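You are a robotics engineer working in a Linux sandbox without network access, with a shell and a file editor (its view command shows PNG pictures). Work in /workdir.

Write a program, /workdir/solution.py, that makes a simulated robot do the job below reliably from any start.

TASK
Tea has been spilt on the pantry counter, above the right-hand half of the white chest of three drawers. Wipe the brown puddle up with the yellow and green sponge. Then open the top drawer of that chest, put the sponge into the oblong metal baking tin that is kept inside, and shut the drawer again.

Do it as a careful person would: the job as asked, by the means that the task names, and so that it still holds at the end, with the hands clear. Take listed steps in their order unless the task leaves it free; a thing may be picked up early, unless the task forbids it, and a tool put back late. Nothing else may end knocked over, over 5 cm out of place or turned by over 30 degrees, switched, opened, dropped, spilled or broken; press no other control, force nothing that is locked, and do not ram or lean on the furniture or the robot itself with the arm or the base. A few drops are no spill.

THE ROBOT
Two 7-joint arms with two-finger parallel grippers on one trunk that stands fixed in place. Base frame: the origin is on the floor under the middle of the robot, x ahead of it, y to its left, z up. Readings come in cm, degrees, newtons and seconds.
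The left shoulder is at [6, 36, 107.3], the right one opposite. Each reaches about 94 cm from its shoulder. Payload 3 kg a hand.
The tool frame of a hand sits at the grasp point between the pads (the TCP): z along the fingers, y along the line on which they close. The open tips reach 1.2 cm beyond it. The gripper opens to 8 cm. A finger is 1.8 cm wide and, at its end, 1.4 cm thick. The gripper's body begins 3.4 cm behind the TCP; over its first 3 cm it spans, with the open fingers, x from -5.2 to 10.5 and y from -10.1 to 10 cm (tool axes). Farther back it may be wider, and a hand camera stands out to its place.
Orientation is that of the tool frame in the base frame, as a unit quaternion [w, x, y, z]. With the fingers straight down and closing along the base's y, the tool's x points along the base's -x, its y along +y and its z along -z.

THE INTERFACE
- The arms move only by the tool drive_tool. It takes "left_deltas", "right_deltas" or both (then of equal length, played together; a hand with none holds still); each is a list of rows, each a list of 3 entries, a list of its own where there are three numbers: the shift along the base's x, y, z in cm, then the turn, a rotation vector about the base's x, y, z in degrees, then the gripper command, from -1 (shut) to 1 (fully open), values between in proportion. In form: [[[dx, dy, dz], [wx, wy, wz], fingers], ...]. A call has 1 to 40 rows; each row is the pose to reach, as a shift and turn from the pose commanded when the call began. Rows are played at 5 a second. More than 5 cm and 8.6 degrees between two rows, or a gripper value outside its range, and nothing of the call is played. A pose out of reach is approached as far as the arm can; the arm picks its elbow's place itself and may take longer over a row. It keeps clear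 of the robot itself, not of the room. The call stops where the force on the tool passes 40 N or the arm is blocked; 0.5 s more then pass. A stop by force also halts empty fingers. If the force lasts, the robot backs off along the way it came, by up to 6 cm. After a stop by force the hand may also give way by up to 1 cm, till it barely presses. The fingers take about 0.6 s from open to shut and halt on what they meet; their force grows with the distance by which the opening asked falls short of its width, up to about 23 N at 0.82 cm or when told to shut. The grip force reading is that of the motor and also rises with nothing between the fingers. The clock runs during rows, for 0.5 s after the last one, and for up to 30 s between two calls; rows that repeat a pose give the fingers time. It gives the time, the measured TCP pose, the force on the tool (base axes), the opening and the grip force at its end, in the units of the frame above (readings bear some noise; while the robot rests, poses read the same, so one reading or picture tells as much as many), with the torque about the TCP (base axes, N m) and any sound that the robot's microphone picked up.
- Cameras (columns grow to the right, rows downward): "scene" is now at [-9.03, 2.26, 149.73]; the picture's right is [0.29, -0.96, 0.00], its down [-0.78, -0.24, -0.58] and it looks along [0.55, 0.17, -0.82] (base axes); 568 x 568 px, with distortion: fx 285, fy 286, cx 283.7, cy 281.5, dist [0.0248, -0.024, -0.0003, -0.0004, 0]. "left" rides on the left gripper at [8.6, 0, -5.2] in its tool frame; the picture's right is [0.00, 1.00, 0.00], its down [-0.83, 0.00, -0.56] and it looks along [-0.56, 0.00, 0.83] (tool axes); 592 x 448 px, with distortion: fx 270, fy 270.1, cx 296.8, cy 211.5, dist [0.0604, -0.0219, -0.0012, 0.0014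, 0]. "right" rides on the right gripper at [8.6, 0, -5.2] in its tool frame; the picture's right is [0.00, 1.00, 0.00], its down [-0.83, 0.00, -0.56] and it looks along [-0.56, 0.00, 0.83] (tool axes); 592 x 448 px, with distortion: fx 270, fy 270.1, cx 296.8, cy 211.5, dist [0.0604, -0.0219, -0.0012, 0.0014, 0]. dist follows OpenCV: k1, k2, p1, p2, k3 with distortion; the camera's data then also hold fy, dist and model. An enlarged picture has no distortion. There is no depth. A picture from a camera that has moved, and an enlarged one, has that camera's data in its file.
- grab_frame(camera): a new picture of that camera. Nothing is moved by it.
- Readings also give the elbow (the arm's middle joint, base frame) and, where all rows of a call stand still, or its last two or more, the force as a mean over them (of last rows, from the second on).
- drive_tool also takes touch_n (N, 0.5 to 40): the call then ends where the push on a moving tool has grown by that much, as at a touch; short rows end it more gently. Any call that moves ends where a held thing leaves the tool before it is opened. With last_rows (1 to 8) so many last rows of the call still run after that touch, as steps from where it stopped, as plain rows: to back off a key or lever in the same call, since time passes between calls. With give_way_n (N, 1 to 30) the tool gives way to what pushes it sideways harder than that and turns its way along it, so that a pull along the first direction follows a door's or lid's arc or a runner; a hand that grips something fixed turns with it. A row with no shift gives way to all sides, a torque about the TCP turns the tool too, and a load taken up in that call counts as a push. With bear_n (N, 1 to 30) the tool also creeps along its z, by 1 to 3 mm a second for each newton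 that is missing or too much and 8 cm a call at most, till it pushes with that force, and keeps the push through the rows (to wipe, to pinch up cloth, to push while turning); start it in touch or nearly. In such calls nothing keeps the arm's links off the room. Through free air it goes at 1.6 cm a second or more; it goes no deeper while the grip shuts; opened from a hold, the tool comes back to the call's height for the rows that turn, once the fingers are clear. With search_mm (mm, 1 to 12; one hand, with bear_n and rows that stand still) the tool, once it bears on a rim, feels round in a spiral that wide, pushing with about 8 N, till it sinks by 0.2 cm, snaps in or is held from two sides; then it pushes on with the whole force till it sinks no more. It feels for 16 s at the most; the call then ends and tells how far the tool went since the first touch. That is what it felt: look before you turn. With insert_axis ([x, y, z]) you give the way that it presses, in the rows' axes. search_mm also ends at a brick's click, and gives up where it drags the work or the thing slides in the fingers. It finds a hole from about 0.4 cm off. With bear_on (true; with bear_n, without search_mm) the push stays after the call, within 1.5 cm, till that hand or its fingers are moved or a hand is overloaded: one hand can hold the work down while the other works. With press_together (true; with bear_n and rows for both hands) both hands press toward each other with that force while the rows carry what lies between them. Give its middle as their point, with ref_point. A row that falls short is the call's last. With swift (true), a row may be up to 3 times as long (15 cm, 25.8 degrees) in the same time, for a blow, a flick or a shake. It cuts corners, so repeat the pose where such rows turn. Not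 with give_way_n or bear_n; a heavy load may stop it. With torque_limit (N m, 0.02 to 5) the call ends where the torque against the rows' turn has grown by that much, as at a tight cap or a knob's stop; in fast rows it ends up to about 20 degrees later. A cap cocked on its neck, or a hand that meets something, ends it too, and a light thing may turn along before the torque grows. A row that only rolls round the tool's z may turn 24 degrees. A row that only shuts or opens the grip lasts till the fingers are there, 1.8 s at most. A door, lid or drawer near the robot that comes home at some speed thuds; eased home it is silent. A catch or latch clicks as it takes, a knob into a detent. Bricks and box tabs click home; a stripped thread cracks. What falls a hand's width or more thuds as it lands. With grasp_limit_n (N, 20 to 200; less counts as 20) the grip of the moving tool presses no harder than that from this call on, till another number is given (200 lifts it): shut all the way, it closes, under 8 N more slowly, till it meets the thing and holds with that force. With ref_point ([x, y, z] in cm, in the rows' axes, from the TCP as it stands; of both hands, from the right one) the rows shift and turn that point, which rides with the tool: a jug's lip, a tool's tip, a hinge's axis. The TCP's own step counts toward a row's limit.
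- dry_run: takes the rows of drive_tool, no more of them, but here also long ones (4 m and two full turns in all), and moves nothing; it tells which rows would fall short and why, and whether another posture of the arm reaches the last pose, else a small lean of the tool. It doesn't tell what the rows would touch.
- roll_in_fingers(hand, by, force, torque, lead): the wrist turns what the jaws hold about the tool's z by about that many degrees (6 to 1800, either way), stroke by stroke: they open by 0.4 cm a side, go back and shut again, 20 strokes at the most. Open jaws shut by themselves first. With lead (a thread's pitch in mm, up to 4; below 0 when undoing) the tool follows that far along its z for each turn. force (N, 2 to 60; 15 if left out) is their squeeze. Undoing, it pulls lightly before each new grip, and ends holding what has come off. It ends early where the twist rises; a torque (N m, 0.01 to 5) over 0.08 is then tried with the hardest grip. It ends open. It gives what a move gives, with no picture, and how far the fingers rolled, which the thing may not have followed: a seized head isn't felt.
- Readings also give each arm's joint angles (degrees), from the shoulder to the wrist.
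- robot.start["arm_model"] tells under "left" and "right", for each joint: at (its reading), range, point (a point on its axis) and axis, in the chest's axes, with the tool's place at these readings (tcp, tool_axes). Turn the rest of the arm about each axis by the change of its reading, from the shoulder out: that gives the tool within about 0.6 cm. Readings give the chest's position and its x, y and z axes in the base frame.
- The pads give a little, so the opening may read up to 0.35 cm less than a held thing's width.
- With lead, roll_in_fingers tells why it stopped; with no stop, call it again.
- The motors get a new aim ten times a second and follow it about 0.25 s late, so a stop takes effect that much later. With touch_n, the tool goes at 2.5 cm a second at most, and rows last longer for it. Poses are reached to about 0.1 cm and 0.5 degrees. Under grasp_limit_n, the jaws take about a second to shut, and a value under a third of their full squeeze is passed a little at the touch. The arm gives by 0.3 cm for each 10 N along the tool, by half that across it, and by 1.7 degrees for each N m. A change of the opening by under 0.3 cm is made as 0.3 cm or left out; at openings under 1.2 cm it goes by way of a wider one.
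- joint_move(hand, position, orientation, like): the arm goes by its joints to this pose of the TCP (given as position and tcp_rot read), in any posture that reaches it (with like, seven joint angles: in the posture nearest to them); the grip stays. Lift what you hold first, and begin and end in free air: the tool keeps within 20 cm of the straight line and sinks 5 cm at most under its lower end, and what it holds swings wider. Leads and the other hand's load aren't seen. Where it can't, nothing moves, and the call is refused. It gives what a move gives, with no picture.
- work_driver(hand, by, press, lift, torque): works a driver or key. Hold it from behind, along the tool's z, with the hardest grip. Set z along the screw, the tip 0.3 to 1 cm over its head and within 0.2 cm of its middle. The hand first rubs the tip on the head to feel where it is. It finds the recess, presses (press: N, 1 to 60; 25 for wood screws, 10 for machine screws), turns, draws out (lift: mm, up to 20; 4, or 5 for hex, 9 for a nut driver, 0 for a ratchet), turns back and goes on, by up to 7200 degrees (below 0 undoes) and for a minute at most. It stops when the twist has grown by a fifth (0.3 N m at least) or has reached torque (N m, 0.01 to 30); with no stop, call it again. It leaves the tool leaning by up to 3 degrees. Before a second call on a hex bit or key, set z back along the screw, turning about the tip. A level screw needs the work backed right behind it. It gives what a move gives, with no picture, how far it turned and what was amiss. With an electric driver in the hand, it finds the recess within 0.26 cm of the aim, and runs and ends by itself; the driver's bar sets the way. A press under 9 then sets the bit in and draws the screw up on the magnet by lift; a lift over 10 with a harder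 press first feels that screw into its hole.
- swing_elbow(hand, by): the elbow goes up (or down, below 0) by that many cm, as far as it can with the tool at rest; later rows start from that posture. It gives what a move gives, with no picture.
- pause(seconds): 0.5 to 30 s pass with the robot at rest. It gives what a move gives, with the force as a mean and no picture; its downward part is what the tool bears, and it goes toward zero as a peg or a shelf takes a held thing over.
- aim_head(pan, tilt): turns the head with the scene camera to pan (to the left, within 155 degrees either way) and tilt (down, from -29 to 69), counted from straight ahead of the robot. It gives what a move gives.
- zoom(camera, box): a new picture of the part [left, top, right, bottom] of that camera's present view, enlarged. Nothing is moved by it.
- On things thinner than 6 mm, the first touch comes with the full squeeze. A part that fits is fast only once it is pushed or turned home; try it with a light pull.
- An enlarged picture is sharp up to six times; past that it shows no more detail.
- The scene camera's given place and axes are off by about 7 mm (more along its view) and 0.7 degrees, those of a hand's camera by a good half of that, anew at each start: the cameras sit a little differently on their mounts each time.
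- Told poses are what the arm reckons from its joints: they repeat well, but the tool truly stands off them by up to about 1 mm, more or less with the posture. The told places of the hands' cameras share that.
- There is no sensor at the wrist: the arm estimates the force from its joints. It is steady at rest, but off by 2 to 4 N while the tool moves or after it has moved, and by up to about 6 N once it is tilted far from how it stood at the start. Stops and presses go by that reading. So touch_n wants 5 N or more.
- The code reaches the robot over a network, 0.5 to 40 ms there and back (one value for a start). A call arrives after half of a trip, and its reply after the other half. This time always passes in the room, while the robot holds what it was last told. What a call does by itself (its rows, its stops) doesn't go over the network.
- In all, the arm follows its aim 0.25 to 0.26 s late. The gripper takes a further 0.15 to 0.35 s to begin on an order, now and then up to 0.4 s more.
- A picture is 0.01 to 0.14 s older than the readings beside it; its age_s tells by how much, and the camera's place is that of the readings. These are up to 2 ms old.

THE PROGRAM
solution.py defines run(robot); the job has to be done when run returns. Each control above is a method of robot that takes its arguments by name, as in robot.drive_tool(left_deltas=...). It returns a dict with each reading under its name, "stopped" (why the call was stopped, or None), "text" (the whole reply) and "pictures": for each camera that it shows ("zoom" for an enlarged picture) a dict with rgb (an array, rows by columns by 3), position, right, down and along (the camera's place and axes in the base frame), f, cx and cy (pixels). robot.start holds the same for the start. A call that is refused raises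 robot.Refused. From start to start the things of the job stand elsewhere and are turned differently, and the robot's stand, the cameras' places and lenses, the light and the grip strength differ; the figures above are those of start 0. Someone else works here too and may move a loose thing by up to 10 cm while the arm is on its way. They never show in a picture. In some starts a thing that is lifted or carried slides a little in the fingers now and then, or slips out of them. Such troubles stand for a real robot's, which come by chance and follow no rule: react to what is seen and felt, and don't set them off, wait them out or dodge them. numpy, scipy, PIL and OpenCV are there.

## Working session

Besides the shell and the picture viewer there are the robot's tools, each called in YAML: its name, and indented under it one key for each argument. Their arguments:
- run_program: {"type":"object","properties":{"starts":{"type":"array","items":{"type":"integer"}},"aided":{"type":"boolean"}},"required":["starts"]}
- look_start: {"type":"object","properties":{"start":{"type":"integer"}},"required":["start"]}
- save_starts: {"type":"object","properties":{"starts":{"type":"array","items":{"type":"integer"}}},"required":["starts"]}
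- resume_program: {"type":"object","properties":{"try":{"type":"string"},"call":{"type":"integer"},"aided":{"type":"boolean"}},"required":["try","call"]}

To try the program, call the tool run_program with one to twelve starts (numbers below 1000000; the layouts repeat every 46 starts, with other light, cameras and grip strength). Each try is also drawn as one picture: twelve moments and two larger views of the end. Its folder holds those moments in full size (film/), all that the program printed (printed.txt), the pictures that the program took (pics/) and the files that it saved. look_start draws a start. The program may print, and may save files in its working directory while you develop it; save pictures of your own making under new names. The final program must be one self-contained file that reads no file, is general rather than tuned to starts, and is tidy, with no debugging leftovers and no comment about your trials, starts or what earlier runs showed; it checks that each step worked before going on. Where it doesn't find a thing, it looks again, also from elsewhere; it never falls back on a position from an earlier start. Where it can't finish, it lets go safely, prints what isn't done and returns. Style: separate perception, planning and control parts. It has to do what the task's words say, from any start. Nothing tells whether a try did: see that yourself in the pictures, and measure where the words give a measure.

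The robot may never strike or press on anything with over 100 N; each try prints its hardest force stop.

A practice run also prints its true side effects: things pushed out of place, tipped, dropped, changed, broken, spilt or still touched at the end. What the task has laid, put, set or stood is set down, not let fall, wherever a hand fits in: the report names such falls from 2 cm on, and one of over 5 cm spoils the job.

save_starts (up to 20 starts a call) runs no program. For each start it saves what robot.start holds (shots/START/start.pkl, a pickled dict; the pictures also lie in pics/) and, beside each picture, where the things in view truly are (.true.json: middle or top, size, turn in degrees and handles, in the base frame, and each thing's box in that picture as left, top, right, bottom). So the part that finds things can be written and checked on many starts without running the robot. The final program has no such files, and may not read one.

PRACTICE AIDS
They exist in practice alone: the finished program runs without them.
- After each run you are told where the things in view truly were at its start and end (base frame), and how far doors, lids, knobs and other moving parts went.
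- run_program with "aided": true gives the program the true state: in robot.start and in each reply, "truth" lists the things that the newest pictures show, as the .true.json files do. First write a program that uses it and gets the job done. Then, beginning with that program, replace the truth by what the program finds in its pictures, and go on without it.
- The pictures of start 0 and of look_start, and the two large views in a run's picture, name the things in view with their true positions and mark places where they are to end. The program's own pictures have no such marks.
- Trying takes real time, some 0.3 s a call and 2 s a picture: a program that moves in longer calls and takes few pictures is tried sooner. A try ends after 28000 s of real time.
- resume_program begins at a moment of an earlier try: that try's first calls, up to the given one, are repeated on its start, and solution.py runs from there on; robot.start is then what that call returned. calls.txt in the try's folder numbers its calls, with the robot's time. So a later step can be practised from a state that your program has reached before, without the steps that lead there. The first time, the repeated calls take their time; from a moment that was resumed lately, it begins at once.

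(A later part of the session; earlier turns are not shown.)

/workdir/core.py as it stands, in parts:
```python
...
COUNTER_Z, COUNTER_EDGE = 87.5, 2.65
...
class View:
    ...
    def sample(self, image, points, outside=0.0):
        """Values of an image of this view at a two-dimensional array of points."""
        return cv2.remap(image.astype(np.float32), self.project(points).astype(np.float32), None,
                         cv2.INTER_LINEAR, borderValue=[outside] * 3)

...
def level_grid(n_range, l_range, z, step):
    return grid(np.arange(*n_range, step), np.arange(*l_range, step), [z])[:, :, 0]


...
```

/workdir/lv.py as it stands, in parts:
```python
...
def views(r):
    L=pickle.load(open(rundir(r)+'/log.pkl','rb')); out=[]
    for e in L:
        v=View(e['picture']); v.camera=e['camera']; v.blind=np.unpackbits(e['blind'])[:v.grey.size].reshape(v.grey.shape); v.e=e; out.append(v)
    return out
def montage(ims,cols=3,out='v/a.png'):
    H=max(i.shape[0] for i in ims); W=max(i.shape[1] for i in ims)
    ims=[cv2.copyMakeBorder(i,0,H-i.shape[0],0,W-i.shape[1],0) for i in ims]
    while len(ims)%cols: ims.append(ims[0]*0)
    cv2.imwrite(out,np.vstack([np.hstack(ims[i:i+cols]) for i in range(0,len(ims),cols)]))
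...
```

```bash
cd /workdir && cat src/g_control.py && cat src/h_job.py && cat src/z_dev.py && cat x1.py && cat tq.py && cat tp.py && cat lv.py
```

```text
# ------------------------------------------------------------------------------------------------
# Control
# ------------------------------------------------------------------------------------------------
HANDS = ('left', 'right')


class Setback(Exception):
    """A move did not go as planned; the step may be tried again."""


class Rig:
    """The robot's moves, readings and pictures, in the chest's frame."""

    def __init__(self, robot):
        self.robot = robot
        self.state = robot.start
        self.head_frame = np.eye(4)
        self.set_base(np.eye(4))
        self.width = {hand: 8.0 for hand in HANDS}
        self.aim = {hand: self.reading(hand) for hand in HANDS}
        self.mount = {hand: mount_error(View(robot.start['pictures'][hand], self.reading(hand)))
                      for hand in HANDS}

    def set_base(self, base):
        self.base = base
        self.arms = {hand: Arm(self.robot.start, hand, base) for hand in HANDS}

    def reading(self, hand):
        """The tool's pose in the robot's base frame."""
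        rotation = Rotation.from_quat(np.roll(self.state[f'{hand}_tcp_rot'], -1))
        return pose(self.state[f'{hand}_position'], rotation.as_matrix())

    def tool(self, hand):
        return self.base @ self.reading(hand)

    def joints(self, hand):
        return np.array(self.state[f'{hand}_joint angles'])

    def hand_view(self, hand):
        picture = self.robot.grab_frame(camera=hand)['pictures'][hand]
        true_place = picture['position'] + axes_of(self.reading(hand)) @ self.mount[hand]
        view = View(dict(picture, position=true_place), np.linalg.inv(self.base))
        parts = hand_boxes(self.state[f'{hand}_gripper_width'])
        view.hide(apply(self.tool(hand), box_corners(middle, half + 0.1))
                  for middle, half in zip(parts.middle[:FINGER_PARTS], parts.half))
        return view

    def head_view(self, picture=None, in_base=False):
        """The head's picture, in the chest's frame as the head saw it, which cancels its mount's error."""
        picture = picture or self.robot.grab_frame(camera='scene')['pictures']['scene']
        view = View(picture)
        directions = grid(*[(-1, 0, 1)] * 3).reshape(-1, 3)
        ball = directions / np.maximum(np.linalg.norm(directions, axis=1, keepdims=True), 1)
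        for hand, arm in self.arms.items():
            centres = apply(np.linalg.inv(self.base), arm.spheres(self.joints(hand)))
            view.hide(centre + radius * ball for centre, radius in zip(centres, arm.radii)
                      if apply(np.linalg.inv(view.camera), centre)[2] > radius)
        if not in_base:
            view.camera = np.linalg.inv(self.head_frame) @ view.camera
        return view

    def zoom_view(self, target, span):
        """An enlarged head picture of what lies within span of target."""
        view = self.head_view()
        half = span * view.picture['f'] / np.linalg.norm(target - place_of(view.camera))
        middle = np.clip(view.project(target), half, np.array(view.grey.shape[::-1]) - half - 1)
        box = [int(value) for value in (*(middle - half), *(middle + half))]
        return self.head_view(self.robot.zoom(camera='scene', box=box)['pictures']['zoom'])

    def aim_head(self, pan, tilt):
        self.state = self.robot.aim_head(pan=float(pan), tilt=float(tilt))

    def play(self, hand, poses, **options):
        """Send poses (base frame) as rows; returns why the call stopped, or None."""
        shifts, spins = difference(self.aim[hand], poses)
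        fingers = self.width[hand] / 4 - 1
        rows = [[shift.tolist(), spin.tolist(), fingers] for shift, spin in zip(shifts, spins)]
        self.state = self.robot.drive_tool(**{f'{hand}_deltas': rows}, **options)
        stopped = self.state['stopped']
        miss = np.linalg.norm(place_of(self.reading(hand)) - place_of(poses[-1]))
        free = not (stopped or miss > 1.5 or 'give_way_n' in options or 'bear_n' in options)
        self.aim[hand] = poses[-1] if free else self.reading(hand)
        if stopped and 'held thing' in stopped:
            raise Setback('the sponge slipped out of the fingers')
        return stopped or ('the arm fell short' if miss > 1.5 and 'bear_n' not in options else None)

    def drive(self, hand, corners, step=2.5, **options):
        """Go along straight legs through the corners; returns why it stopped short, or None."""
        corners = np.concatenate([self.aim[hand][None], np.linalg.inv(self.base) @ np.array(corners)])
        poses, on_leg = interpolate(corners, step, 2 * min(step, 3) + 1)
        at_corner = np.diff(on_leg, append=on_leg[-1]) > 0
        poses = np.repeat(poses, 1 + at_corner, 0)[1:]
        for first in range(0, len(poses), 40):
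            stopped = self.play(hand, poses[first:first + 40], **options)
            if stopped:
                return stopped
        return None

    def move(self, hand, corners, step=2.5, **options):
        """Like drive, for a move that is to meet nothing."""
        stopped = self.drive(hand, corners, step, **options)
        if stopped:
            raise Setback(f'the {hand} hand was held up: {stopped}')

    def set_fingers(self, hand, width, **options):
        self.width[hand] = float(width)
        self.play(hand, np.array([self.aim[hand]] * 5), **options)

    def follow(self, hand, postures):
        """Go through the postures by the joints, in stretches short enough to stay on the line."""
        for goal in postures:
            start = self.joints(hand)
            count = int(np.ceil(np.abs(goal - start).max() / 40))
            for joints in np.linspace(start, goal, count + 1)[1:]:
                target = np.linalg.inv(self.base) @ self.arms[hand].forward(joints)
                orientation = np.roll(Rotation.from_matrix(axes_of(target)).as_quat(), 1)
                try:
                    self.state = self.robot.joint_move(hand=hand, position=place_of(target).tolist(),
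                                                       orientation=orientation.tolist(), like=joints.tolist())
                except self.robot.Refused as refusal:
                    raise Setback(f'the {hand} arm cannot go that way: {refusal}')
                self.aim[hand] = self.reading(hand)
                if self.state['stopped'] or np.abs(self.joints(hand) - joints).max() > 15:
                    raise Setback(f'the {hand} arm left its route')


# ------------------------------------------------------------------------------------------------
# The job
# ------------------------------------------------------------------------------------------------
COUNTER_VIEWS = [((-15, -14, 108), (7, -14, 87)), ((-8, -24, 110), (10, -12, 87)), ((-8, 0, 112), (12, -8, 87))]
COUNTER_AREA = (COUNTER_Z, (-2, 30), (-45, 20))


def other(hand):
    return HANDS[hand == 'left']


class Job:
    def __init__(self, robot):
        self.rig = Rig(robot)
        self.planner = None
        self.rests = {}
        self.busy = None
        self.opening = 0.0
        self.tin = None
        self.sponge = None
        self.hold = None

    # Moving about

    def room(self, opening=None):
        if opening is not None:
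            return pantry(self.rig.base, opening)
        return pantry(self.rig.base, self.opening, self.tin)

    def settle_frame(self, base):
        self.rig.set_base(base)
        self.planner = Planner(self.rig.arms)

    def bystander(self, hand):
        """The spheres of the other arm, as it will stand while this hand works."""
        idle = other(hand)
        return self.rig.arms[idle].spheres(self.rests.get(idle, self.rig.joints(idle)))

    def plan(self, motion, hands=HANDS, stay=False):
        """The best feasible plan and the route to its start, or None."""
        plans = []
        for hand in sorted(hands, key=lambda hand: hand != (self.busy or 'right')):
            plan = self.planner.plan_for(hand, motion, self.rig.joints(hand), self.bystander(hand), stay)
            plans.append(plan._replace(cost=plan.cost + 1.5 * len(plans)))
            if plan.cost < 4:
                break
        for plan in sorted(plans, key=lambda plan: plan.cost):
            if plan.cost < INFEASIBLE:
                route = [] if stay else self.route(plan.hand, plan.joints, plan.legs[0].width)
                if route is not None:
                    return plan._replace(route=route)
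        return None

    def route(self, hand, joints, width):
        leg = Leg(self.room(), max(width, self.rig.width[hand]))
        return self.planner.route(hand, self.rig.joints(hand), joints, leg, self.bystander(hand))

    def begin(self, plan):
        """Bring the plan's hand to the first corner of its path."""
        if plan is None:
            raise Setback('neither arm has room for the next move')
        if self.busy != plan.hand:
            self.rest()
        self.busy = plan.hand
        self.rig.follow(plan.hand, plan.route)
        self.rig.width[plan.hand] = plan.legs[0].width
        self.rig.move(plan.hand, [plan.corners[0]] * 3)
        return plan

    def rest(self):
        if self.busy:
            route = self.route(self.busy, self.rests[self.busy], 0)
            if route is None:
                raise Setback(f'the {self.busy} arm finds no way back')
            self.rig.follow(self.busy, route)
            self.busy = None

    def look(self, eye, target):
        plan = self.begin(self.plan(look_motion(self.room(), np.array(eye), np.array(target))))
        return self.rig.hand_view(plan.hand)

    # Finding things

    def find_chest_by_head(self, picture=None):
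        rig = self.rig
        pan, tilt = rig.state['head pan, tilt']
        for aim in None, (pan + 35, tilt), (pan - 35, tilt), (0, 35):
            if aim:
                rig.aim_head(*aim)
            chest = find_chest(rig.head_view(None if aim else picture, in_base=True))
            if chest is not None:
                rig.head_frame = chest
                self.settle_frame(np.linalg.inv(chest))
                return
        raise Failure('the chest of drawers is not to be seen')

    def locate_chest(self):
        rig = self.rig
        self.find_chest_by_head(rig.robot.start['pictures']['scene'])
        for hand in HANDS:
            self.rests[hand] = self.begin(self.plan(rest_motion(self.room(), rig.base, hand), [hand])).joints
            self.busy = None
        x, y, z = apply(np.linalg.inv(rig.base), [-3, -5, 80]) - rig.robot.start['pictures']['scene']['position']
        rig.aim_head(np.degrees(np.arctan2(y, x)), np.degrees(np.arctan2(-z, np.hypot(x, y))))
        self.find_chest_by_head()
        for eye, target in COUNTER_VIEWS:
            error = chest_error(self.look(eye, target))
            if error is not None:
                self.settle_frame(np.linalg.inv(error) @ rig.base)
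                return
        raise Failure('the chest of drawers cannot be made out from close by')

    def counter_views(self):
        for eye, target in COUNTER_VIEWS:
            yield self.look(eye, target)

    def locate_sponge(self):
        for view in self.counter_views():
            self.sponge = find_sponge(view, *COUNTER_AREA)
            if self.sponge:
                return
        raise Failure('the sponge is not to be seen')

    # Handling the sponge

    def take_sponge(self, onward):
        """Grasp the sponge so that the onward motion can follow; returns the plan."""
        rig = self.rig
        for _ in range(5):
            plan = self.begin(self.plan(after_pick(self.room(), self.sponge, onward)))
            seen = find_sponge(rig.hand_view(plan.hand), *COUNTER_AREA)
            if seen is None:
                self.locate_sponge()
                continue
            if seen.pose[:2, 0] @ self.sponge.pose[:2, 0] < 0:
                seen = seen._replace(pose=seen.pose @ pose([0, 0, 0], turn('z', 180)))
            shift, spin = difference(self.sponge.pose, seen.pose)
            hover, grasp = seen.pose @ np.linalg.inv(self.sponge.pose) @ plan.corners[:2]
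            self.sponge = seen
            if np.linalg.norm(shift) > 0.8 or np.linalg.norm(spin) > 6:
                continue
            if not rig.drive(plan.hand, [hover, grasp], 1, touch_n=7) and sponge_match(rig.hand_view(plan.hand), seen) > 0.7:
                rig.set_fingers(plan.hand, GRIP_WIDTH)
                self.hold = plan.legs[1].hold
                rig.move(plan.hand, [plan.corners[2]], 1)
                rig.hand_view(plan.hand)
                return plan
            rig.move(plan.hand, [hover])
        raise Setback('the sponge could not be taken')

    def set_sponge_down(self):
        rig, hand = self.rig, self.busy
        plan = self.plan(in_hand(rig.tool(hand), self.hold, set_down_motion(self.room())), [hand], stay=True)
        rig.move(hand, plan.corners[1:3], 2)
        rig.drive(hand, [plan.corners[3]], 0.4, touch_n=5)
        self.sponge = Sponge(plan.corners[3] @ self.hold.pose[0], self.hold.size)
        self.hold = None
        rig.set_fingers(hand, 8)
        rig.move(hand, [plan.corners[4]])


def run(robot):
    job = Job(robot)
    job.locate_chest()
import pickle, time, sys, traceback
LOG=[]; TRUTH={}
def _d(T):
    R=T[:3,:3]; x=-R[:,0]
    return '(%.1f %.1f %.1f|%.2f %.2f %.2f|%.0f)'%(*T[:3,3],*R[:,2],np.degrees(np.arctan2(x[1],x[0])))
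def _p(T): return None if T is None else '(%.2f %.2f %.2f yaw %.1f)'%(*T[:3,3],np.degrees(np.arctan2(T[1,0],T[0,0])))
class Proxy:
    def __init__(s,r): s._r=r; s.start=r.start; s.Refused=r.Refused; s.n=0; s.note(r.start)
    def note(s,r):
        for t in r.get('truth',[]): TRUTH[t['name']]=t
    def __getattr__(s,k):
        f=getattr(s._r,k)
        def g(**a):
            s.n+=1; r=f(**a); s.note(r); return r
        return g
def _wrap(owner,name,after):
    f=getattr(owner,name) if owner else globals()[name]
    def g(*a,**k):
        t=time.time()
        try: r=f(*a,**k)
        except Exception as e:
            if name=='play': after(a,k,repr(e),0)
            raise
        after(a,k,r,time.time()-t); return r
    setattr(owner,name,g) if owner else globals().__setitem__(name,g)
def _play(a,k,r,t):
    s,h=a[:2]; S=s.state
    print('  #%d %.0fs %s %s w%.1f/%.1f F%s q%s %s %s'%(s.robot.n,S['time_s'],h[0],_d(s.tool(h)),S[h+'_gripper_width'],S[h+'_gripper_force'],(axes_of(s.base)@S[h+'_ft_force']).round(0).astype(int).tolist(),s.joints(h).round().astype(int).tolist(),k or '',r or ''))
_wrap(Rig,'play',_play)
def _view(a,k,r,t):
    s=a[0]; LOG.append(dict(picture=r.picture,camera=r.camera,blind=np.packbits(r.blind),base=s.base,truth=dict(TRUTH),n=s.robot.n,hand=a[1] if len(a)>1 and isinstance(a[1],str) else None,tools={h:s.tool(h) for h in HANDS},caller=sys._getframe(2).f_code.co_name))
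    print('  view',len(LOG)-1,'#%d'%s.robot.n,LOG[-1]['hand'],LOG[-1]['caller'])
_wrap(Rig,'hand_view',_view); _wrap(Rig,'head_view',_view)
_wrap(Rig,'follow',lambda a,k,r,t:print('  #%d follow'%a[0].robot.n,a[1],[q.round().astype(int).tolist() for q in a[2]]))
_wrap(Planner,'plan_for',lambda a,k,r,t:print('plan',r.hand,sys._getframe(3).f_code.co_name,'%.1f in %.0fs'%(r.cost,t),*[_d(c) for c in r.corners[:9]]))
_wrap(Job,'settle_frame',lambda a,k,r,t:print('base',_p(a[1])))
_wrap(None,'find_sponge',lambda a,k,r,t:print('  sponge',r and (_p(r.pose),r.size)))
_wrap(None,'find_tin',lambda a,k,r,t:print('  tin',_p(r)))
_wrap(None,'find_tea',lambda a,k,r,t:print('  tea %.1f cm2'%(len(r)*.0225),(r.min(0).round(1),r.max(0).round(1)) if len(r) else ''))
_wrap(None,'sponge_match',lambda a,k,r,t:print('  match',np.round(r,2)))
_wrap(None,'drawer_opening',lambda a,k,r,t:print('  opening',r))
_run=run
def run(robot):
    try: globals().get('experiment',_run)(Proxy(robot))
    except Exception: traceback.print_exc(file=sys.stdout)
    finally: pickle.dump(LOG,open('log.pkl','wb'))
def experiment(robot):
    job=Job(robot); job.locate_chest(); rig=job.rig
    v=next(job.counter_views()); job.sponge=find_sponge(v,*COUNTER_AREA); tea=find_tea(v)
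    tea=cv2.convexHull(tea.astype(np.float32))[:,0]
    plan=job.take_sponge(wipe_motion(job.room(),tea)); h=plan.hand
    rig.move(h,plan.corners[3:5],2)
    for dz in (.6,.3,0,-.2,-.4,-.6):
        rig.move(h,[lifted(plan.corners[5],dz)]*3,.4)
    rig.move(h,[lifted(plan.corners[5],-.3)],.4)
    rig.hand_view(h)
    for c in plan.corners[6:-1]: rig.move(h,[lifted(c,-.3)],.8)
    rig.hand_view(h)
    rig.move(h,[plan.corners[-1]])
    job.set_sponge_down()
    v=next(job.counter_views()); job.sponge=find_sponge(v,*COUNTER_AREA); tea=find_tea(v)
    job.rest(); drawer_opening(rig.zoom_view(np.array([-5,-5,79.]),45))
from tp import *
import sys
def setup(s):
    S=load(s); T,C=truth(s); base=np.linalg.inv(C)
    arms={h:Arm(S,h,base) for h in HANDS}; P=Planner(arms); q={h:np.array(S[h+'_joint angles']) for h in HANDS}
    c=apply(base,T['sponge']['corners']); e=[c[1]-c[0],c[2]-c[1]]; e=max(e,key=lambda v:np.linalg.norm(v[:2]))
    sp=Sponge(pose(apply(base,T['sponge']['centre']),turn('z',np.degrees(np.arctan2(e[1],e[0])))),SPONGE)
    t=T.get('loaf pan'); tin=None
    if t: tin=base@pose([*t['centre'][:2],61.4],turn('z',t['yaw']+90))
    return S,base,arms,P,q,sp,tin
def desc(T):
    R=T[:3,:3]; x=-R[:,0]; z=R[:,2]
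    return '(%.1f %.1f %.1f) z=(%.2f %.2f %.2f) head %.0f'%(*T[:3,3],*z,np.degrees(np.arctan2(x[1],x[0])))
other={'left':'right','right':'left'}
if __name__=='__main__':
  for s in map(int,sys.argv[2:]):
    S,base,arms,P,q,sp,tin=setup(s); room=pantry(base); W=free_travel(base); rooms=lambda o:pantry(base,o)
    print('start',s,'robot',base[:2,3].round(1),'travel',W,'sponge',desc(sp.pose@pose([0,0,0],tool_axes())))
    def run(name,m,k,hands=HANDS):
        out={}
        if name not in sys.argv[1] and name!='rest': return
        for h in hands:
            t=time.time(); o=arms[other[h]].spheres(q[other[h]]); p=P.plan_for(h,m,q[h],o); t1=time.time()
            r=P.route(h,q[h],p.joints,p.legs[0]._replace(touching=False),o) if p.cost<100 else []
            if name!='rest' or 'rest' in sys.argv[1]: print('  %-6s %-5s cost %7.2f %.1fs+%.1fs route %s'%(name,h,p.cost,t1-t,time.time()-t1,r and len(r)),*[desc(p.corners[i]) for i in k],p.joints.round()); 
            out[h]=p
        return out
    for h in HANDS: q[h]=run('rest',rest_motion(room,base,h),[0],[h])[h].joints
    run('look',look_motion(room,np.array([-15,-14,108.]),np.array([8,-14,87.])),[0])
    a=np.linspace(0,6.28,20); tea=np.c_[10.5+5*np.cos(a),-16.7+3.7*np.sin(a)]
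    run('wipe',after_pick(room,sp,wipe_motion(room,tea)),[1,7])
    run('handle',handle_motion(rooms,0,W),[1,2])
    run('hook',hook_motion(rooms,10,W),[1])
    if tin is not None:
        tin=shifted(tin,[-W,0,0]); r=pantry(base,W,tin); print('  tin',desc(tin@pose([0,0,0],tool_axes())))
        run('stow',after_pick(r,Sponge(pose([8,-6.5,89.1]),SPONGE),stow_motion(r,tin)),[1,4,6])
    run('shut',shut_motion(rooms,W),[2,4])
from core import *
import pickle,time,json,glob
from devlib import R_of
from kin import STANDS
def load(s): return pickle.load(open(f'shots/{s}/start.pkl','rb'))
def truth(s):
    T={}
    for f in glob.glob(f'shots/{s}/pics/*.true.json'):
        for t in json.load(open(f))['things']: T[t['name']]=t
    return T,true_chest(T)
def true_chest(T):
    d=T['top pantry drawer']; ang=np.degrees(np.arctan2(-d['axis'][1],-d['axis'][0])); hm=np.mean(d['handles'],0)*[1,1,0]
    return pose(hm-np.array(d['axis'])/np.linalg.norm(d['axis'])*d['now'],turn('z',ang))
def show(E): return 'n %5.2f l %5.2f yaw %5.2f'%(E[0,3],E[1,3],np.degrees(np.arctan2(E[1,0],E[0,0])))
def tool(S,h): return pose(S[h+'_position'],R_of(S[h+'_tcp_rot']))
def hand_view(S,h,frame,cal=True):
    T=tool(S,h); p=S['pictures'][h]; e=mount_error(View(p,T))*cal
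    v=View(dict(p,position=p['position']+axes_of(T)@e),frame)
    return v
if __name__=='__main__':
    out=[]
    for s in range(34):
        S=load(s); T,C=truth(s); t=time.time()
        c=find_chest(View(S['pictures']['scene'])); t=time.time()-t
        if c is None: print(s,'none'); continue
        line='%2d %.1fs head %s'%(s,t,show(np.linalg.inv(C)@c))
        for h in('right','left'):
            e=chest_error(hand_view(S,h,c))
            line+=' | '+(show(np.linalg.inv(C)@c@e) if e is not None else '-'*24)
            if e is not None and h=='right': E=np.linalg.inv(C)@c@e; out.append([E[0,3],E[1,3],np.degrees(np.arctan2(E[1,0],E[0,0]))])
        print(line)
    print(np.mean(out,0),np.std(out,0))
from core import *
import pickle,sys,glob
def rundir(r): return sorted(glob.glob(f'runs/{int(r):03d}_*'))[0] if '_' not in r else 'runs/'+r
def views(r):
    L=pickle.load(open(rundir(r)+'/log.pkl','rb')); out=[]
    for e in L:
        v=View(e['picture']); v.camera=e['camera']; v.blind=np.unpackbits(e['blind'])[:v.grey.size].reshape(v.grey.shape); v.e=e; out.append(v)
    return out
def montage(ims,cols=3,out='v/a.png'):
    H=max(i.shape[0] for i in ims); W=max(i.shape[1] for i in ims)
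    ims=[cv2.copyMakeBorder(i,0,H-i.shape[0],0,W-i.shape[1],0) for i in ims]
    while len(ims)%cols: ims.append(ims[0]*0)
    cv2.imwrite(out,np.vstack([np.hstack(ims[i:i+cols]) for i in range(0,len(ims),cols)]))
if __name__=='__main__':
    V=views(sys.argv[1]); ims=[]
    for i in [int(x) for x in sys.argv[2:]] or range(len(V)):
        im=(255*(V[i].picture['rgb'][:,:,::-1]/255.)**.8).astype(np.uint8).copy(); im=cv2.resize(im,None,fx=448/im.shape[0],fy=448/im.shape[0],interpolation=cv2.INTER_AREA); cv2.putText(im,str(i),(5,25),0,0.9,(0,0,255),2); ims.append(im)
    montage(ims)
```

```bash
cd /workdir && export OMP_NUM_THREADS=1 && python3 lv.py 014_start5 2 4 5 6 7 8 9 10 11 2>&1 | tail -3; cat runs/014_start5/printed.txt | cut -c1-220 | head -70; ls runs/014_start5
```

```text
  view 0 #0 None find_chest_by_head
base (-55.05 37.20 0.00 yaw -46.0)
plan left locate_chest 1.4 in 0s (-2.8 35.6 119.5|0.00 0.00 -1.00|-46) (-2.8 35.6 119.5|0.00 0.00 -1.00|-46)
  #2 follow left [[-14, -14, 18, 127, 3, 78, -7], [-36, -50, 24, 139, 18, 88, -21]]
  #3 8s l (-2.8 35.6 119.5|-0.00 0.00 -1.00|-46) w8.0/0.1 F[0, 0, -2] q[-36, -50, 24, 139, 18, 89, -21]  
plan right locate_chest 0.4 in 0s (-64.0 -18.2 118.0|0.00 0.00 -1.00|-46) (-64.0 -18.2 118.0|0.00 0.00 -1.00|-46)
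  #5 follow right [[5, -52, -15, 145, -12, 86, -4]]
  #6 14s r (-64.0 -18.3 117.9|0.00 0.00 -1.00|-46) w8.0/0.1 F[2, 1, 1] q[4, -52, -15, 145, -11, 86, -5]  
  view 1 #8 None find_chest_by_head
base (-54.25 36.40 0.00 yaw -45.5)
plan right look 0.5 in 0s (-5.6 -13.7 104.8|0.22 0.00 -0.98|0) (-5.6 -13.7 104.8|0.22 0.00 -0.98|0)
  #10 follow right [[20, 28, 11, 88, -2, 53, -16]]
  #11 23s r (-5.7 -13.7 104.8|0.22 0.00 -0.98|0) w8.0/0.1 F[1, 1, 0] q[20, 28, 11, 88, -1, 53, -16]  
  view 2 #12 right look
base (-54.87 35.22 0.00 yaw -45.0)
plan right look 0.0 in 0s (-5.6 -13.8 104.7|0.22 0.00 -0.98|1) (-5.6 -13.8 104.7|0.22 0.00 -0.98|1)
  #13 follow right [[19, 28, 12, 87, -2, 53, -16]]
  #14 26s r (-5.6 -13.8 104.7|0.22 0.01 -0.98|1) w8.0/0.0 F[1, 1, 0] q[20, 28, 11, 87, -2, 53, -16]  
  view 3 #15 right look
  sponge ('(7.30 -1.35 89.10 yaw 180.0)', array([9. , 6.2, 3.2]))
  tea 51.7 cm2 (array([  5.2, -20.9]), array([ 15., -14.]))
plan right take_sponge 6.7 in 4s (5.8 -1.3 96.9|0.53 -0.01 -0.85|-0) (5.8 -1.3 89.9|0.53 -0.01 -0.85|-0) (5.8 -1.3 92.6|0.53 -0.01 -0.85|-0) (5.2 -14.7 92.6|0.53 -0.01 -0.85|-0) (8.0 -11.3 91.9|0.54 -0.08 -0.84|-8) (8.0 
plan left take_sponge 6.7 in 4s (5.8 -1.3 97.1|0.53 -0.00 -0.85|-0) (5.8 -1.3 90.1|0.53 -0.00 -0.85|-0) (5.8 -1.3 93.8|0.53 -0.00 -0.85|-0) (7.8 -6.7 93.8|0.53 -0.00 -0.85|-0) (8.2 -11.2 92.1|0.52 -0.11 -0.85|-9) (8.2 -1
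  #16 follow right [[30, 43, 12, 82, -11, 24, 1]]
  #17 37s r (5.9 -1.4 96.9|0.53 -0.00 -0.85|-0) w8.0/0.1 F[2, 0, -1] q[30, 44, 12, 82, -10, 24, 0]  
  view 4 #18 right take_sponge
  sponge ('(7.22 -1.42 89.10 yaw 180.0)', array([9. , 6.2, 3.2]))
  #19 41s r (5.8 -1.5 89.9|0.53 -0.00 -0.85|-0) w8.0/0.0 F[1, 0, 0] q[31, 50, 10, 82, -11, 17, 1] {'touch_n': 7} 
  view 5 #20 right take_sponge
  match 0.95
  #21 43s r (5.8 -1.5 90.0|0.53 -0.00 -0.85|-0) w3.3/9.2 F[1, 0, 2] q[31, 50, 10, 82, -11, 17, 1]  
  #22 44s r (5.8 -1.4 92.7|0.53 -0.00 -0.85|-0) w3.3/7.9 F[1, 0, -1] q[31, 47, 11, 82, -11, 20, 0]  
  view 6 #23 right take_sponge
  #24 48s r (8.0 -11.4 91.9|0.54 -0.08 -0.84|-8) w3.3/8.7 F[1, -1, 0] q[27, 55, 9, 69, -9, 24, 1]  
  #25 51s r (8.0 -11.3 90.5|0.54 -0.08 -0.84|-8) w3.3/8.9 F[1, 0, 1] q[28, 56, 8, 68, -9, 23, 1]  
  #26 52s r (8.0 -11.3 90.2|0.54 -0.08 -0.84|-8) w3.3/8.8 F[1, 0, 2] q[28, 57, 8, 68, -9, 22, 1]  
  #27 54s r (8.0 -11.3 90.0|0.54 -0.08 -0.84|-8) w3.3/9.6 F[1, 0, 3] q[28, 57, 8, 68, -9, 22, 1]  
  #28 55s r (8.0 -11.3 89.9|0.54 -0.08 -0.84|-8) w3.3/9.3 F[2, 0, 4] q[28, 57, 8, 68, -9, 22, 1]  
  #29 57s r (8.1 -11.3 89.8|0.54 -0.08 -0.83|-8) w3.3/9.2 F[1, 0, 5] q[28, 57, 8, 68, -9, 22, 1]  
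  #30 58s r (8.1 -11.4 89.7|0.55 -0.08 -0.83|-8) w3.4/10.2 F[0, 0, 7] q[28, 57, 8, 68, -9, 22, 1]  
  #31 59s r (8.0 -11.3 89.8|0.54 -0.08 -0.83|-8) w3.3/9.4 F[1, 0, 4] q[28, 57, 8, 68, -9, 22, 1]  
  view 7 #32 right experiment
  #33 62s r (6.6 -20.6 89.8|0.55 -0.08 -0.83|-8) w3.3/9.1 F[3, 3, 2] q[19, 60, 13, 63, -7, 24, -9]  
  #34 63s r (9.7 -21.2 89.8|0.54 -0.08 -0.84|-8) w3.3/8.9 F[-2, -1, 3] q[22, 73, 12, 40, -7, 36, -10]  
  #35 66s r (11.1 -12.0 89.8|0.54 -0.08 -0.83|-8) w3.3/9.2 F[1, -4, 4] q[29, 67, 9, 50, -9, 30, 0]  
  #36 68s r (8.1 -11.3 89.8|0.55 -0.08 -0.83|-8) w3.3/9.0 F[3, -1, 4] q[28, 57, 8, 68, -10, 22, 1]  
  view 8 #37 right experiment
  #38 69s r (8.0 -11.3 92.4|0.54 -0.08 -0.84|-8) w3.3/8.0 F[1, 0, -1] q[27, 55, 9, 69, -9, 24, 1]  
plan right set_sponge_down 0.6 in 1s (8.0 -11.3 92.4|0.54 -0.08 -0.84|-8) (6.4 -6.3 92.4|0.54 -0.08 -0.84|-8) (6.4 -6.6 91.9|0.53 0.00 -0.85|0) (6.4 -6.6 89.9|0.53 0.00 -0.85|0) (6.4 -6.6 96.9|0.53 0.00 -0.85|0)
  #39 71s r (6.4 -6.7 91.9|0.54 0.00 -0.84|0) w3.3/8.8 F[1, 0, -2] q[25, 51, 14, 77, -10, 21, -6]  
  #40 73s r (6.5 -6.6 90.1|0.54 0.00 -0.84|0) w3.3/9.1 F[1, -1, 1] q[26, 53, 14, 77, -10, 19, -6] {'touch_n': 5} 
  #41 74s r (6.4 -6.7 89.9|0.53 0.00 -0.85|0) w8.0/0.1 F[1, -1, -1] q[26, 53, 14, 77, -10, 20, -6]  
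  #42 76s r (6.4 -6.7 96.8|0.53 0.00 -0.85|0) w8.0/0.0 F[0, 1, -1] q[25, 46, 15, 77, -9, 26, -6]  
plan right look 0.2 in 0s (-5.6 -13.9 104.8|0.22 -0.00 -0.98|-1) (-5.6 -13.9 104.8|0.22 -0.00 -0.98|-1)
  #43 follow right [[15, 28, 18, 87, -6, 53, -12]]
  #44 79s r (-5.6 -13.9 104.7|0.21 -0.00 -0.98|-1) w8.0/0.0 F[1, 0, 1] q[16, 28, 16, 87, -5, 54, -12]  
  view 9 #45 right look
  sponge ('(7.82 -6.75 89.10 yaw 180.0)', array([9. , 6.2, 3.2]))
  tea 0.0 cm2 
  #48 follow right [[5, -52, -15, 145, -12, 86, -4]]
  view 10 #49 None zoom_view
  view 11 #50 None zoom_view
  opening 1.7763568394002505e-15
calls.txt
film
film.png
log.pkl
pics
printed.txt
solution.py
```

View /workdir/v/a.png

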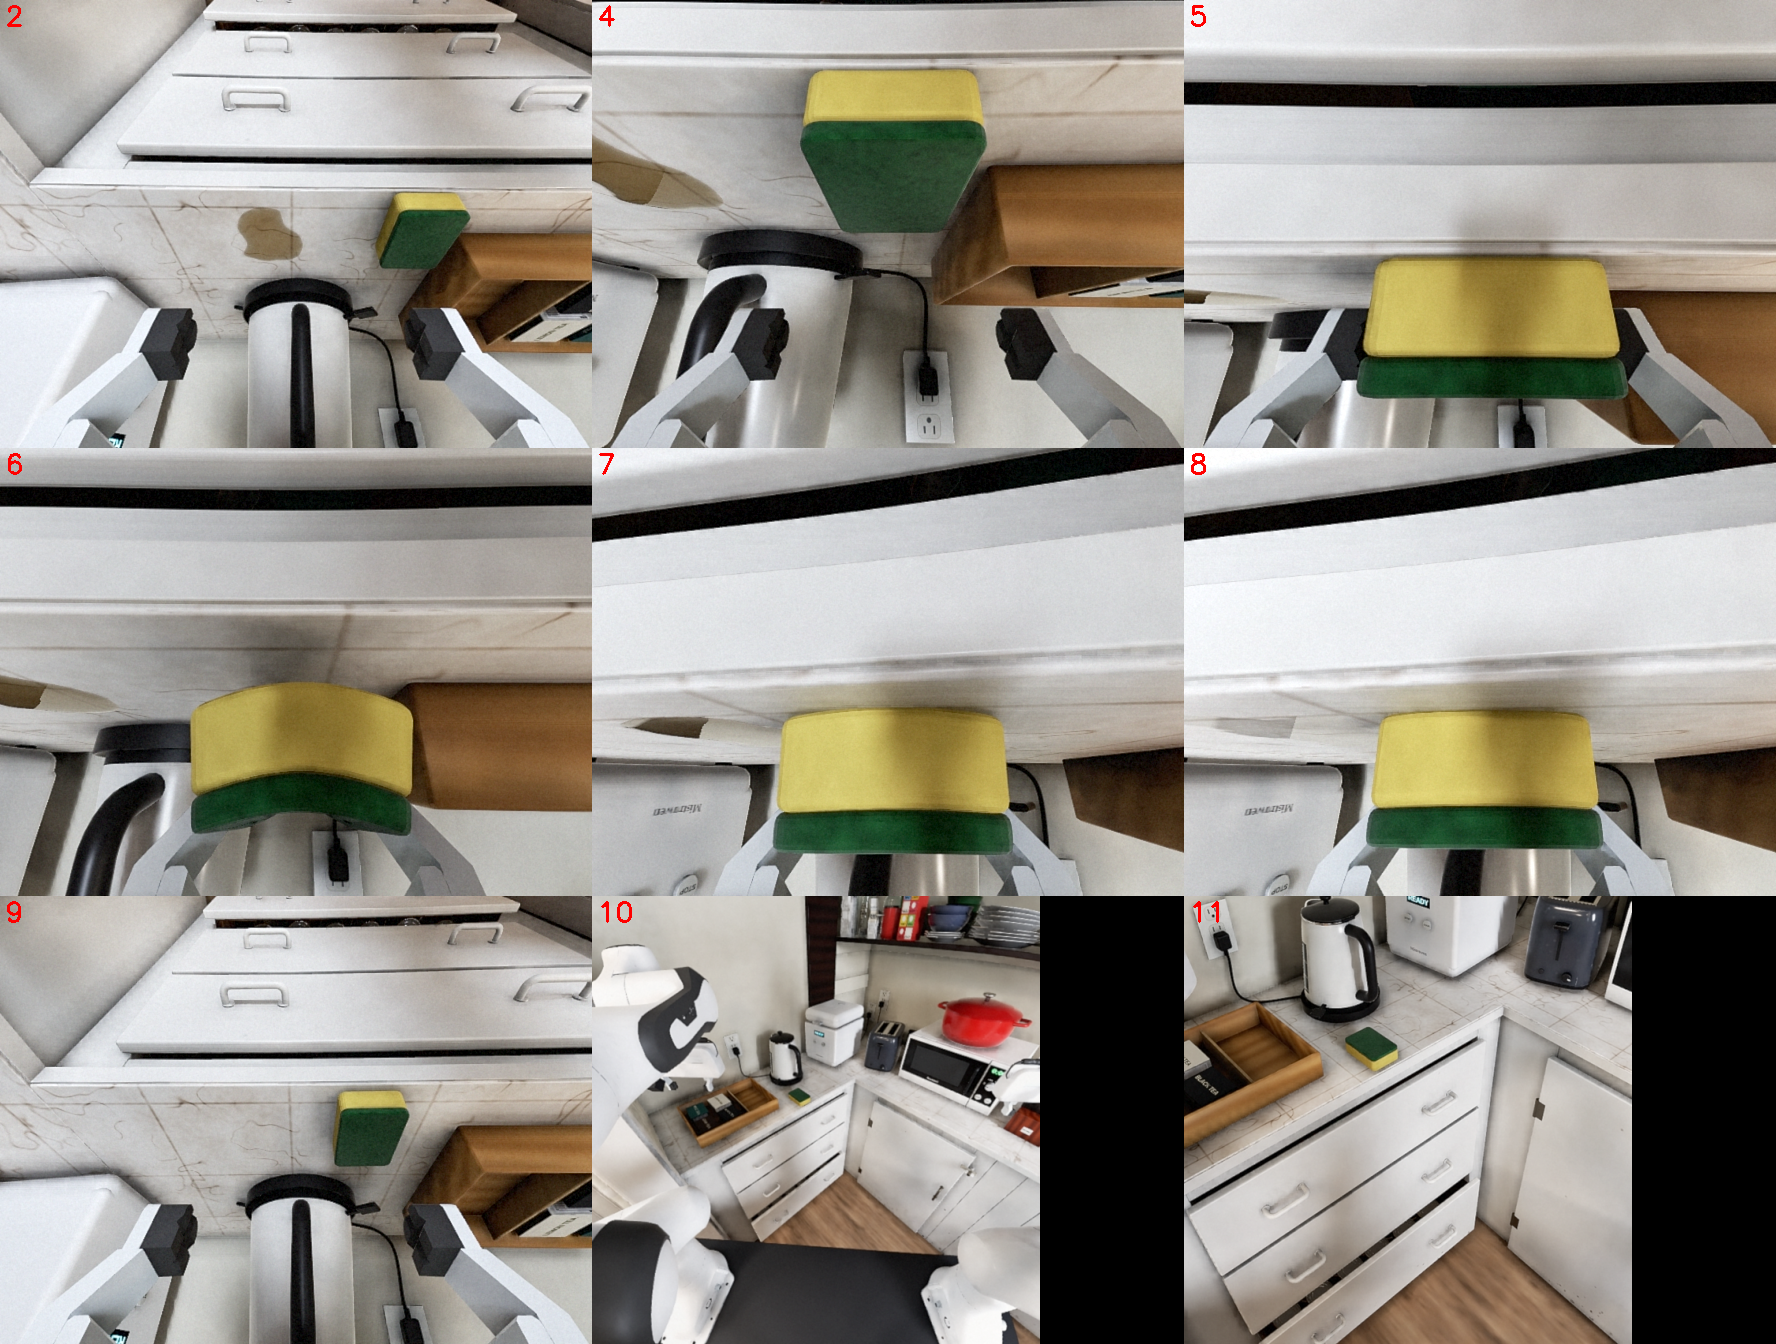

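```bash
cd /workdir && export OMP_NUM_THREADS=1 && cat > /tmp/a.py <<'E'
import sys; sys.path.insert(0,'/workdir')
from lv import *
V=views('014_start5')
ims=[]
g=level_grid((2,20),(-28,-8),COUNTER_Z,0.04)
for i in (3,9):
    im=V[i].sample(V[i].rgb,g)
    ims.append(np.clip((im[::-1,::-1,::-1]-0.3)*330,0,255).astype(np.uint8))
for i in (7,8):
    im=V[i].picture['rgb'][230:330,0:200,::-1]; ims.append(cv2.resize(im,None,fx=3,fy=3,interpolation=cv2.INTER_CUBIC))
montage(ims,2)
E
python3 /tmp/a.py
```

```text
(no output)
```

View /workdir/v/a.png

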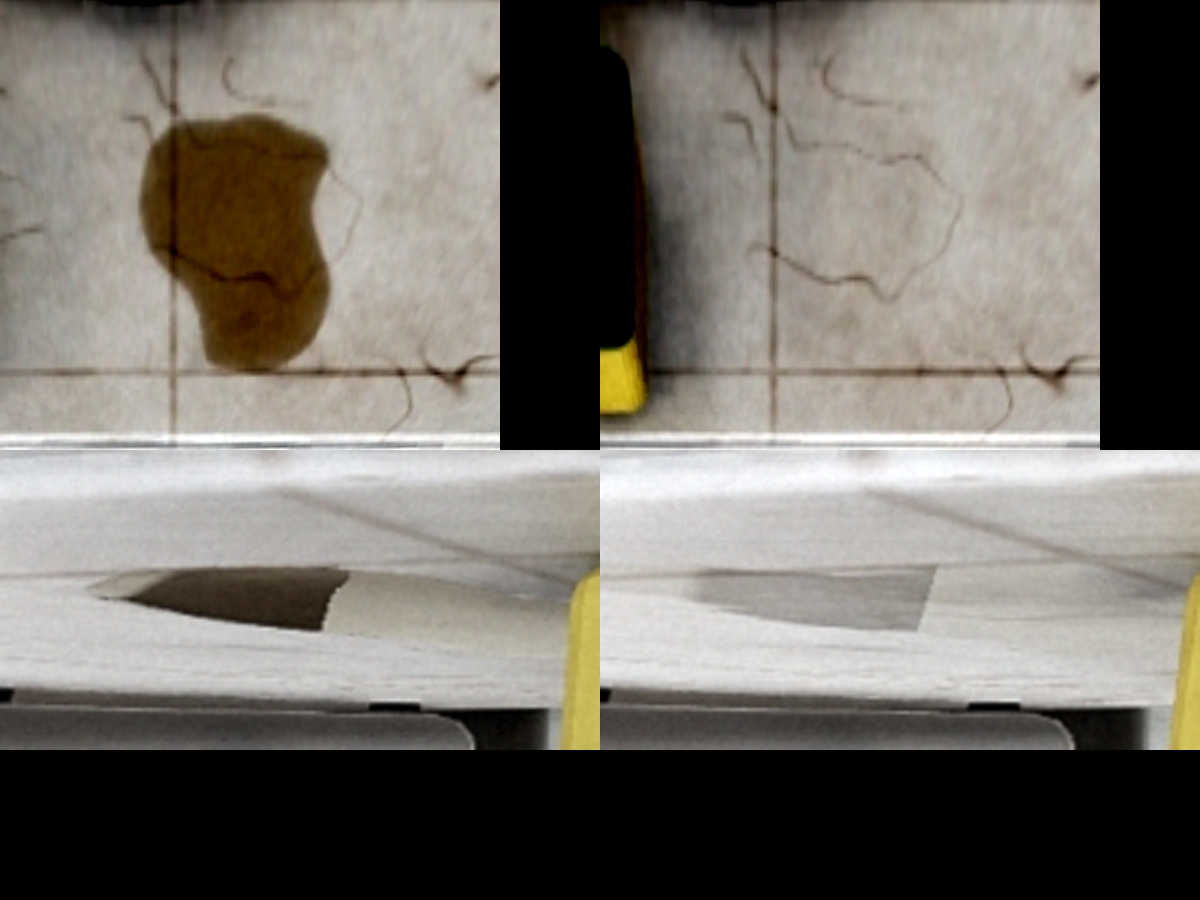

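```bash
cd /workdir && ls runs; grep -l give_way runs/*/solution.py; sed -n '/^def run/,$p' runs/008_start4/solution.py | head -80; cut -c1-200 runs/008_start4/printed.txt | head -50
```

```text
002_start1
004_start2
005_start2
006_start16
007_start16
008_start4
008_start5
009_start2
010_start2
011_start5
012_start3
013_start5
014_start3
014_start5
runs/007_start16/solution.py
runs/008_start4/solution.py
runs/008_start5/solution.py
runs/013_start5/solution.py
runs/014_start3/solution.py
runs/014_start5/solution.py
def run(robot):
    D=Dev(robot); st=stand_of(robot); a=Arm(robot.start,'right'); h='right'
    D.go('left',[35,35,122],DOWN)
    R=st.R@handle_R(15,0,1); p=st.w([0,-20.3,70.2])
    q=solve(a,st,p,R); print(q.round())
    q=solve(a,st,p-R[:,2]*7,R,near=q)
    jmove(D,a,st,q); robot.aim_head(pan=10,tilt=50)
    D.go(h,p-R[:,2]*1,R,g=-0.45)
    D.go(h,p+R[:,2]*3,R,touch_n=6,step=.3); print(st.loc(D.pose(h)[0]))
    D.go(h,D.pose(h)[0]-R[:,2]*.15,g=-1,hold=6,give_way_n=5); D.grab(h); print(st.loc(D.pose(h)[0]))
    c=st.w([2.9,36.5,0]); full=min(29.3,(c[0]-17.5)/st.R[0,0])
    D.go(h,st.w([1.2-full,-20.3,70.]),step=1,touch_n=30); print(st.loc(D.pose(h)[0]))
    D.go(h,D.pose(h)[0],g=0,hold=4)
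    D.go(h,D.pose(h)[0]-R[:,2]*5)
    D.go(h,D.pose(h)[0]+[0,0,22])
    R=st.R@ry(-10)@DOWN
    q=solve(a,st,st.w([-8,-22,98]),R,full); jmove(D,a,st,q,full); D.grab(h)
    D.go(h,st.w([-8,-22,86])); D.grab(h)
    D.go(h,st.w([-6,-22,76])); D.grab(h)
    D.go(h,st.w([-6,-22,86]))
    D.go(h,st.w([-8,-12,86])); D.grab(h)
    D.go(h,st.w([-18,-22,90]));D.grab(h)
    D.go(h,st.w([-25,-32,110]))
    p=D.grab('scene'); c=proj(p,st.w([-5,-22,65]))[0]; D.zoom('scene',[int(c[0]-60),int(c[1]-60),int(c[0]+60),int(c[1]+60)])
    D.save()
1.6 left [ 35  35 122] -> [35.0, 35.04, 121.97] F [-0.4, 0.8, -2.3] w 7.99 0.0 q [1.0, -48.6, 0.6, 138.6, 0.4, 89.9, 1.4] elbow [-12.29, 36.21, 134.4] None {}
[   6.   74.   31.   78.  150.   35. -102.]
like [ 22.  19.  14. 104.  51.  65.  -9.]
3.5 right [ 50.9  10.5 104.3] -> [50.94, 10.5, 104.36] F [-1.4, 1.1, -0.5] w 7.99 0.1 q [21.2, 19.6, 15.0, 104.2, 50.8, 64.9, -8.6] elbow [22.1, -27.49, 134.4] None {}
like [ 11.  41.  22. 101. 102.  55. -56.]
5.4 right [61.4 11.2 92.1] -> [61.43, 11.2, 92.09] F [-0.9, 1.5, 1.4] w 7.99 0.0 q [11.3, 41.4, 21.7, 101.5, 101.9, 54.6, -56.6] elbow [31.51, -27.81, 126.0] None {}
like [   1.   63.   29.   99.  152.   44. -104.]
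7.3 right [65.8  1.9 72. ] -> [65.8, 1.83, 71.97] F [-1.9, 2.5, 2.9] w 7.99 0.1 q [-0.4, 63.9, 30.4, 98.4, 152.1, 43.5, -105.2] elbow [37.51, -32.1, 114.81] None {}
9.8 right [69.9  6.  70.5] -> [69.86, 5.97, 70.51] F [-2.5, 0.1, 2.2] w 2.2 0.1 q [6.6, 71.8, 29.1, 81.5, 150.9, 36.8, -101.6] elbow [37.62, -28.29, 110.3] None {}
12.2 right [72.6  8.7 69.4] -> [71.18, 7.37, 69.95] F [-2.8, 0.4, 1.4] w 2.2 0.0 q [9.3, 75.0, 28.6, 74.6, 150.2, 34.1, -99.9] elbow [37.3, -26.8, 108.5] stopped in row 9 (right hand): the force on th
[  0.95459415 -20.23032501  69.95      ]
14.1 right [71.1  7.3 70. ] -> [71.18, 7.41, 69.94] F [-0.4, 3.5, -1.0] w 0.0 23.3 q [9.4, 75.0, 28.6, 74.5, 150.1, 34.1, -99.7] elbow [37.3, -26.8, 108.5] None {'left_mean force': [1.01, 2.25, 0.61],
[  0.98287843 -20.20204074  69.94      ]
23.1 right [56.5 -7.4 70. ] -> [56.67, -7.12, 69.95] F [5.2, 12.1, -5.6] w 0.0 22.8 q [-9.4, 57.3, 27.3, 122.0, 147.2, 58.7, -107.3] elbow [36.79, -37.31, 118.2] None {}
[-19.5515025  -20.21618287  69.95      ]
25.9 right [56.7 -7.1 70. ] -> [56.39, -7.42, 69.57] F [-4.0, -3.7, -4.3] w 3.85 0.0 q [-9.6, 57.5, 27.0, 122.3, 147.0, 58.8, -107.2] elbow [36.8, -37.4, 118.1] None {'left_mean force': [-0.44, 1.49, 
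26.8 right [ 53.  -10.8  70.9] -> [53.14, -10.91, 71.41] F [-0.5, 3.2, 0.3] w 4.0 0.0 q [-13.6, 52.1, 26.4, 131.8, 144.8, 62.9, -107.5] elbow [35.49, -39.4, 120.89] None {}
28.9 right [ 53.1 -10.9  93.4] -> [53.05, -10.93, 93.3] F [-1.2, 0.6, 0.9] w 4.0 0.0 q [-21.3, 8.8, 43.0, 147.0, 151.3, 48.6, -82.4] elbow [18.09, -34.69, 137.61] None {}
like [ -5.  15.  30. 131. 101.  48. -60.]
30.9 right [54.9 -2.7 96.2] -> [54.88, -2.7, 96.28] F [-2.7, 0.2, 1.2] w 4.0 0.0 q [-4.4, 14.6, 29.0, 130.6, 101.3, 47.8, -59.8] elbow [21.2, -33.1, 136.08] None {}
like [ 11.  21.  17. 114.  51.  47. -38.]
32.8 right [58.2 -0.5 95.7] -> [58.21, -0.45, 95.75] F [-4.2, -0.1, 0.2] w 4.0 0.0 q [9.9, 20.8, 17.9, 114.4, 51.0, 46.5, -37.8] elbow [23.81, -30.3, 134.09] None {}
like [ 27.  27.   3.  98.   1.  46. -16.]
34.7 right [66.1 -0.2 98. ] -> [66.09, -0.25, 97.95] F [-1.9, -0.7, -1.5] w 4.0 0.1 q [27.6, 26.7, 3.1, 97.8, 1.6, 46.2, -15.9] elbow [24.9, -25.6, 131.81] None {}
36.0 right [66.1 -0.2 86. ] -> [66.11, -0.17, 86.06] F [-0.9, -0.6, 1.8] w 4.0 0.1 q [27.6, 37.2, 3.2, 100.0, 1.0, 33.2, -15.9] elbow [28.51, -23.71, 127.5] None {}
37.4 right [67.5  1.2 76. ] -> [67.52, 1.23, 76.22] F [-3.0, -2.0, 7.2] w 4.0 0.1 q [28.4, 51.5, 2.9, 90.7, 0.1, 28.8, -15.2] elbow [32.1, -21.41, 120.5] None {}
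38.8 right [67.5  1.2 86. ] -> [67.42, 1.17, 85.71] F [-1.3, 0.0, -1.8] w 4.0 0.1 q [27.7, 40.3, 3.6, 94.9, 0.2, 35.1, -14.9] elbow [29.4, -23.1, 126.09] None {}
40.1 right [59.   6.9 86. ] -> [59.16, 6.76, 86.08] F [-0.5, 0.1, 0.3] w 4.0 0.3 q [35.6, 34.5, 3.3, 104.9, -1.8, 30.7, -5.3] elbow [25.8, -21.18, 128.71] None {}
41.7 right [59.  -7.3 90. ] -> [58.91, -7.22, 89.95] F [-1.2, 0.9, -0.3] w 4.0 0.0 q [23.1, 19.3, 5.2, 123.4, 2.7, 27.7, -19.5] elbow [22.5, -28.18, 134.4] None {}
43.9 right [ 61.1 -19.3 110. ] -> [61.21, -19.25, 110.07] F [-1.8, 0.2, -0.8] w 4.0 0.0 q [14.2, -0.8, 1.5, 117.5, 6.0, 54.7, -32.5] elbow [13.52, -33.9, 139.01] None {}
```

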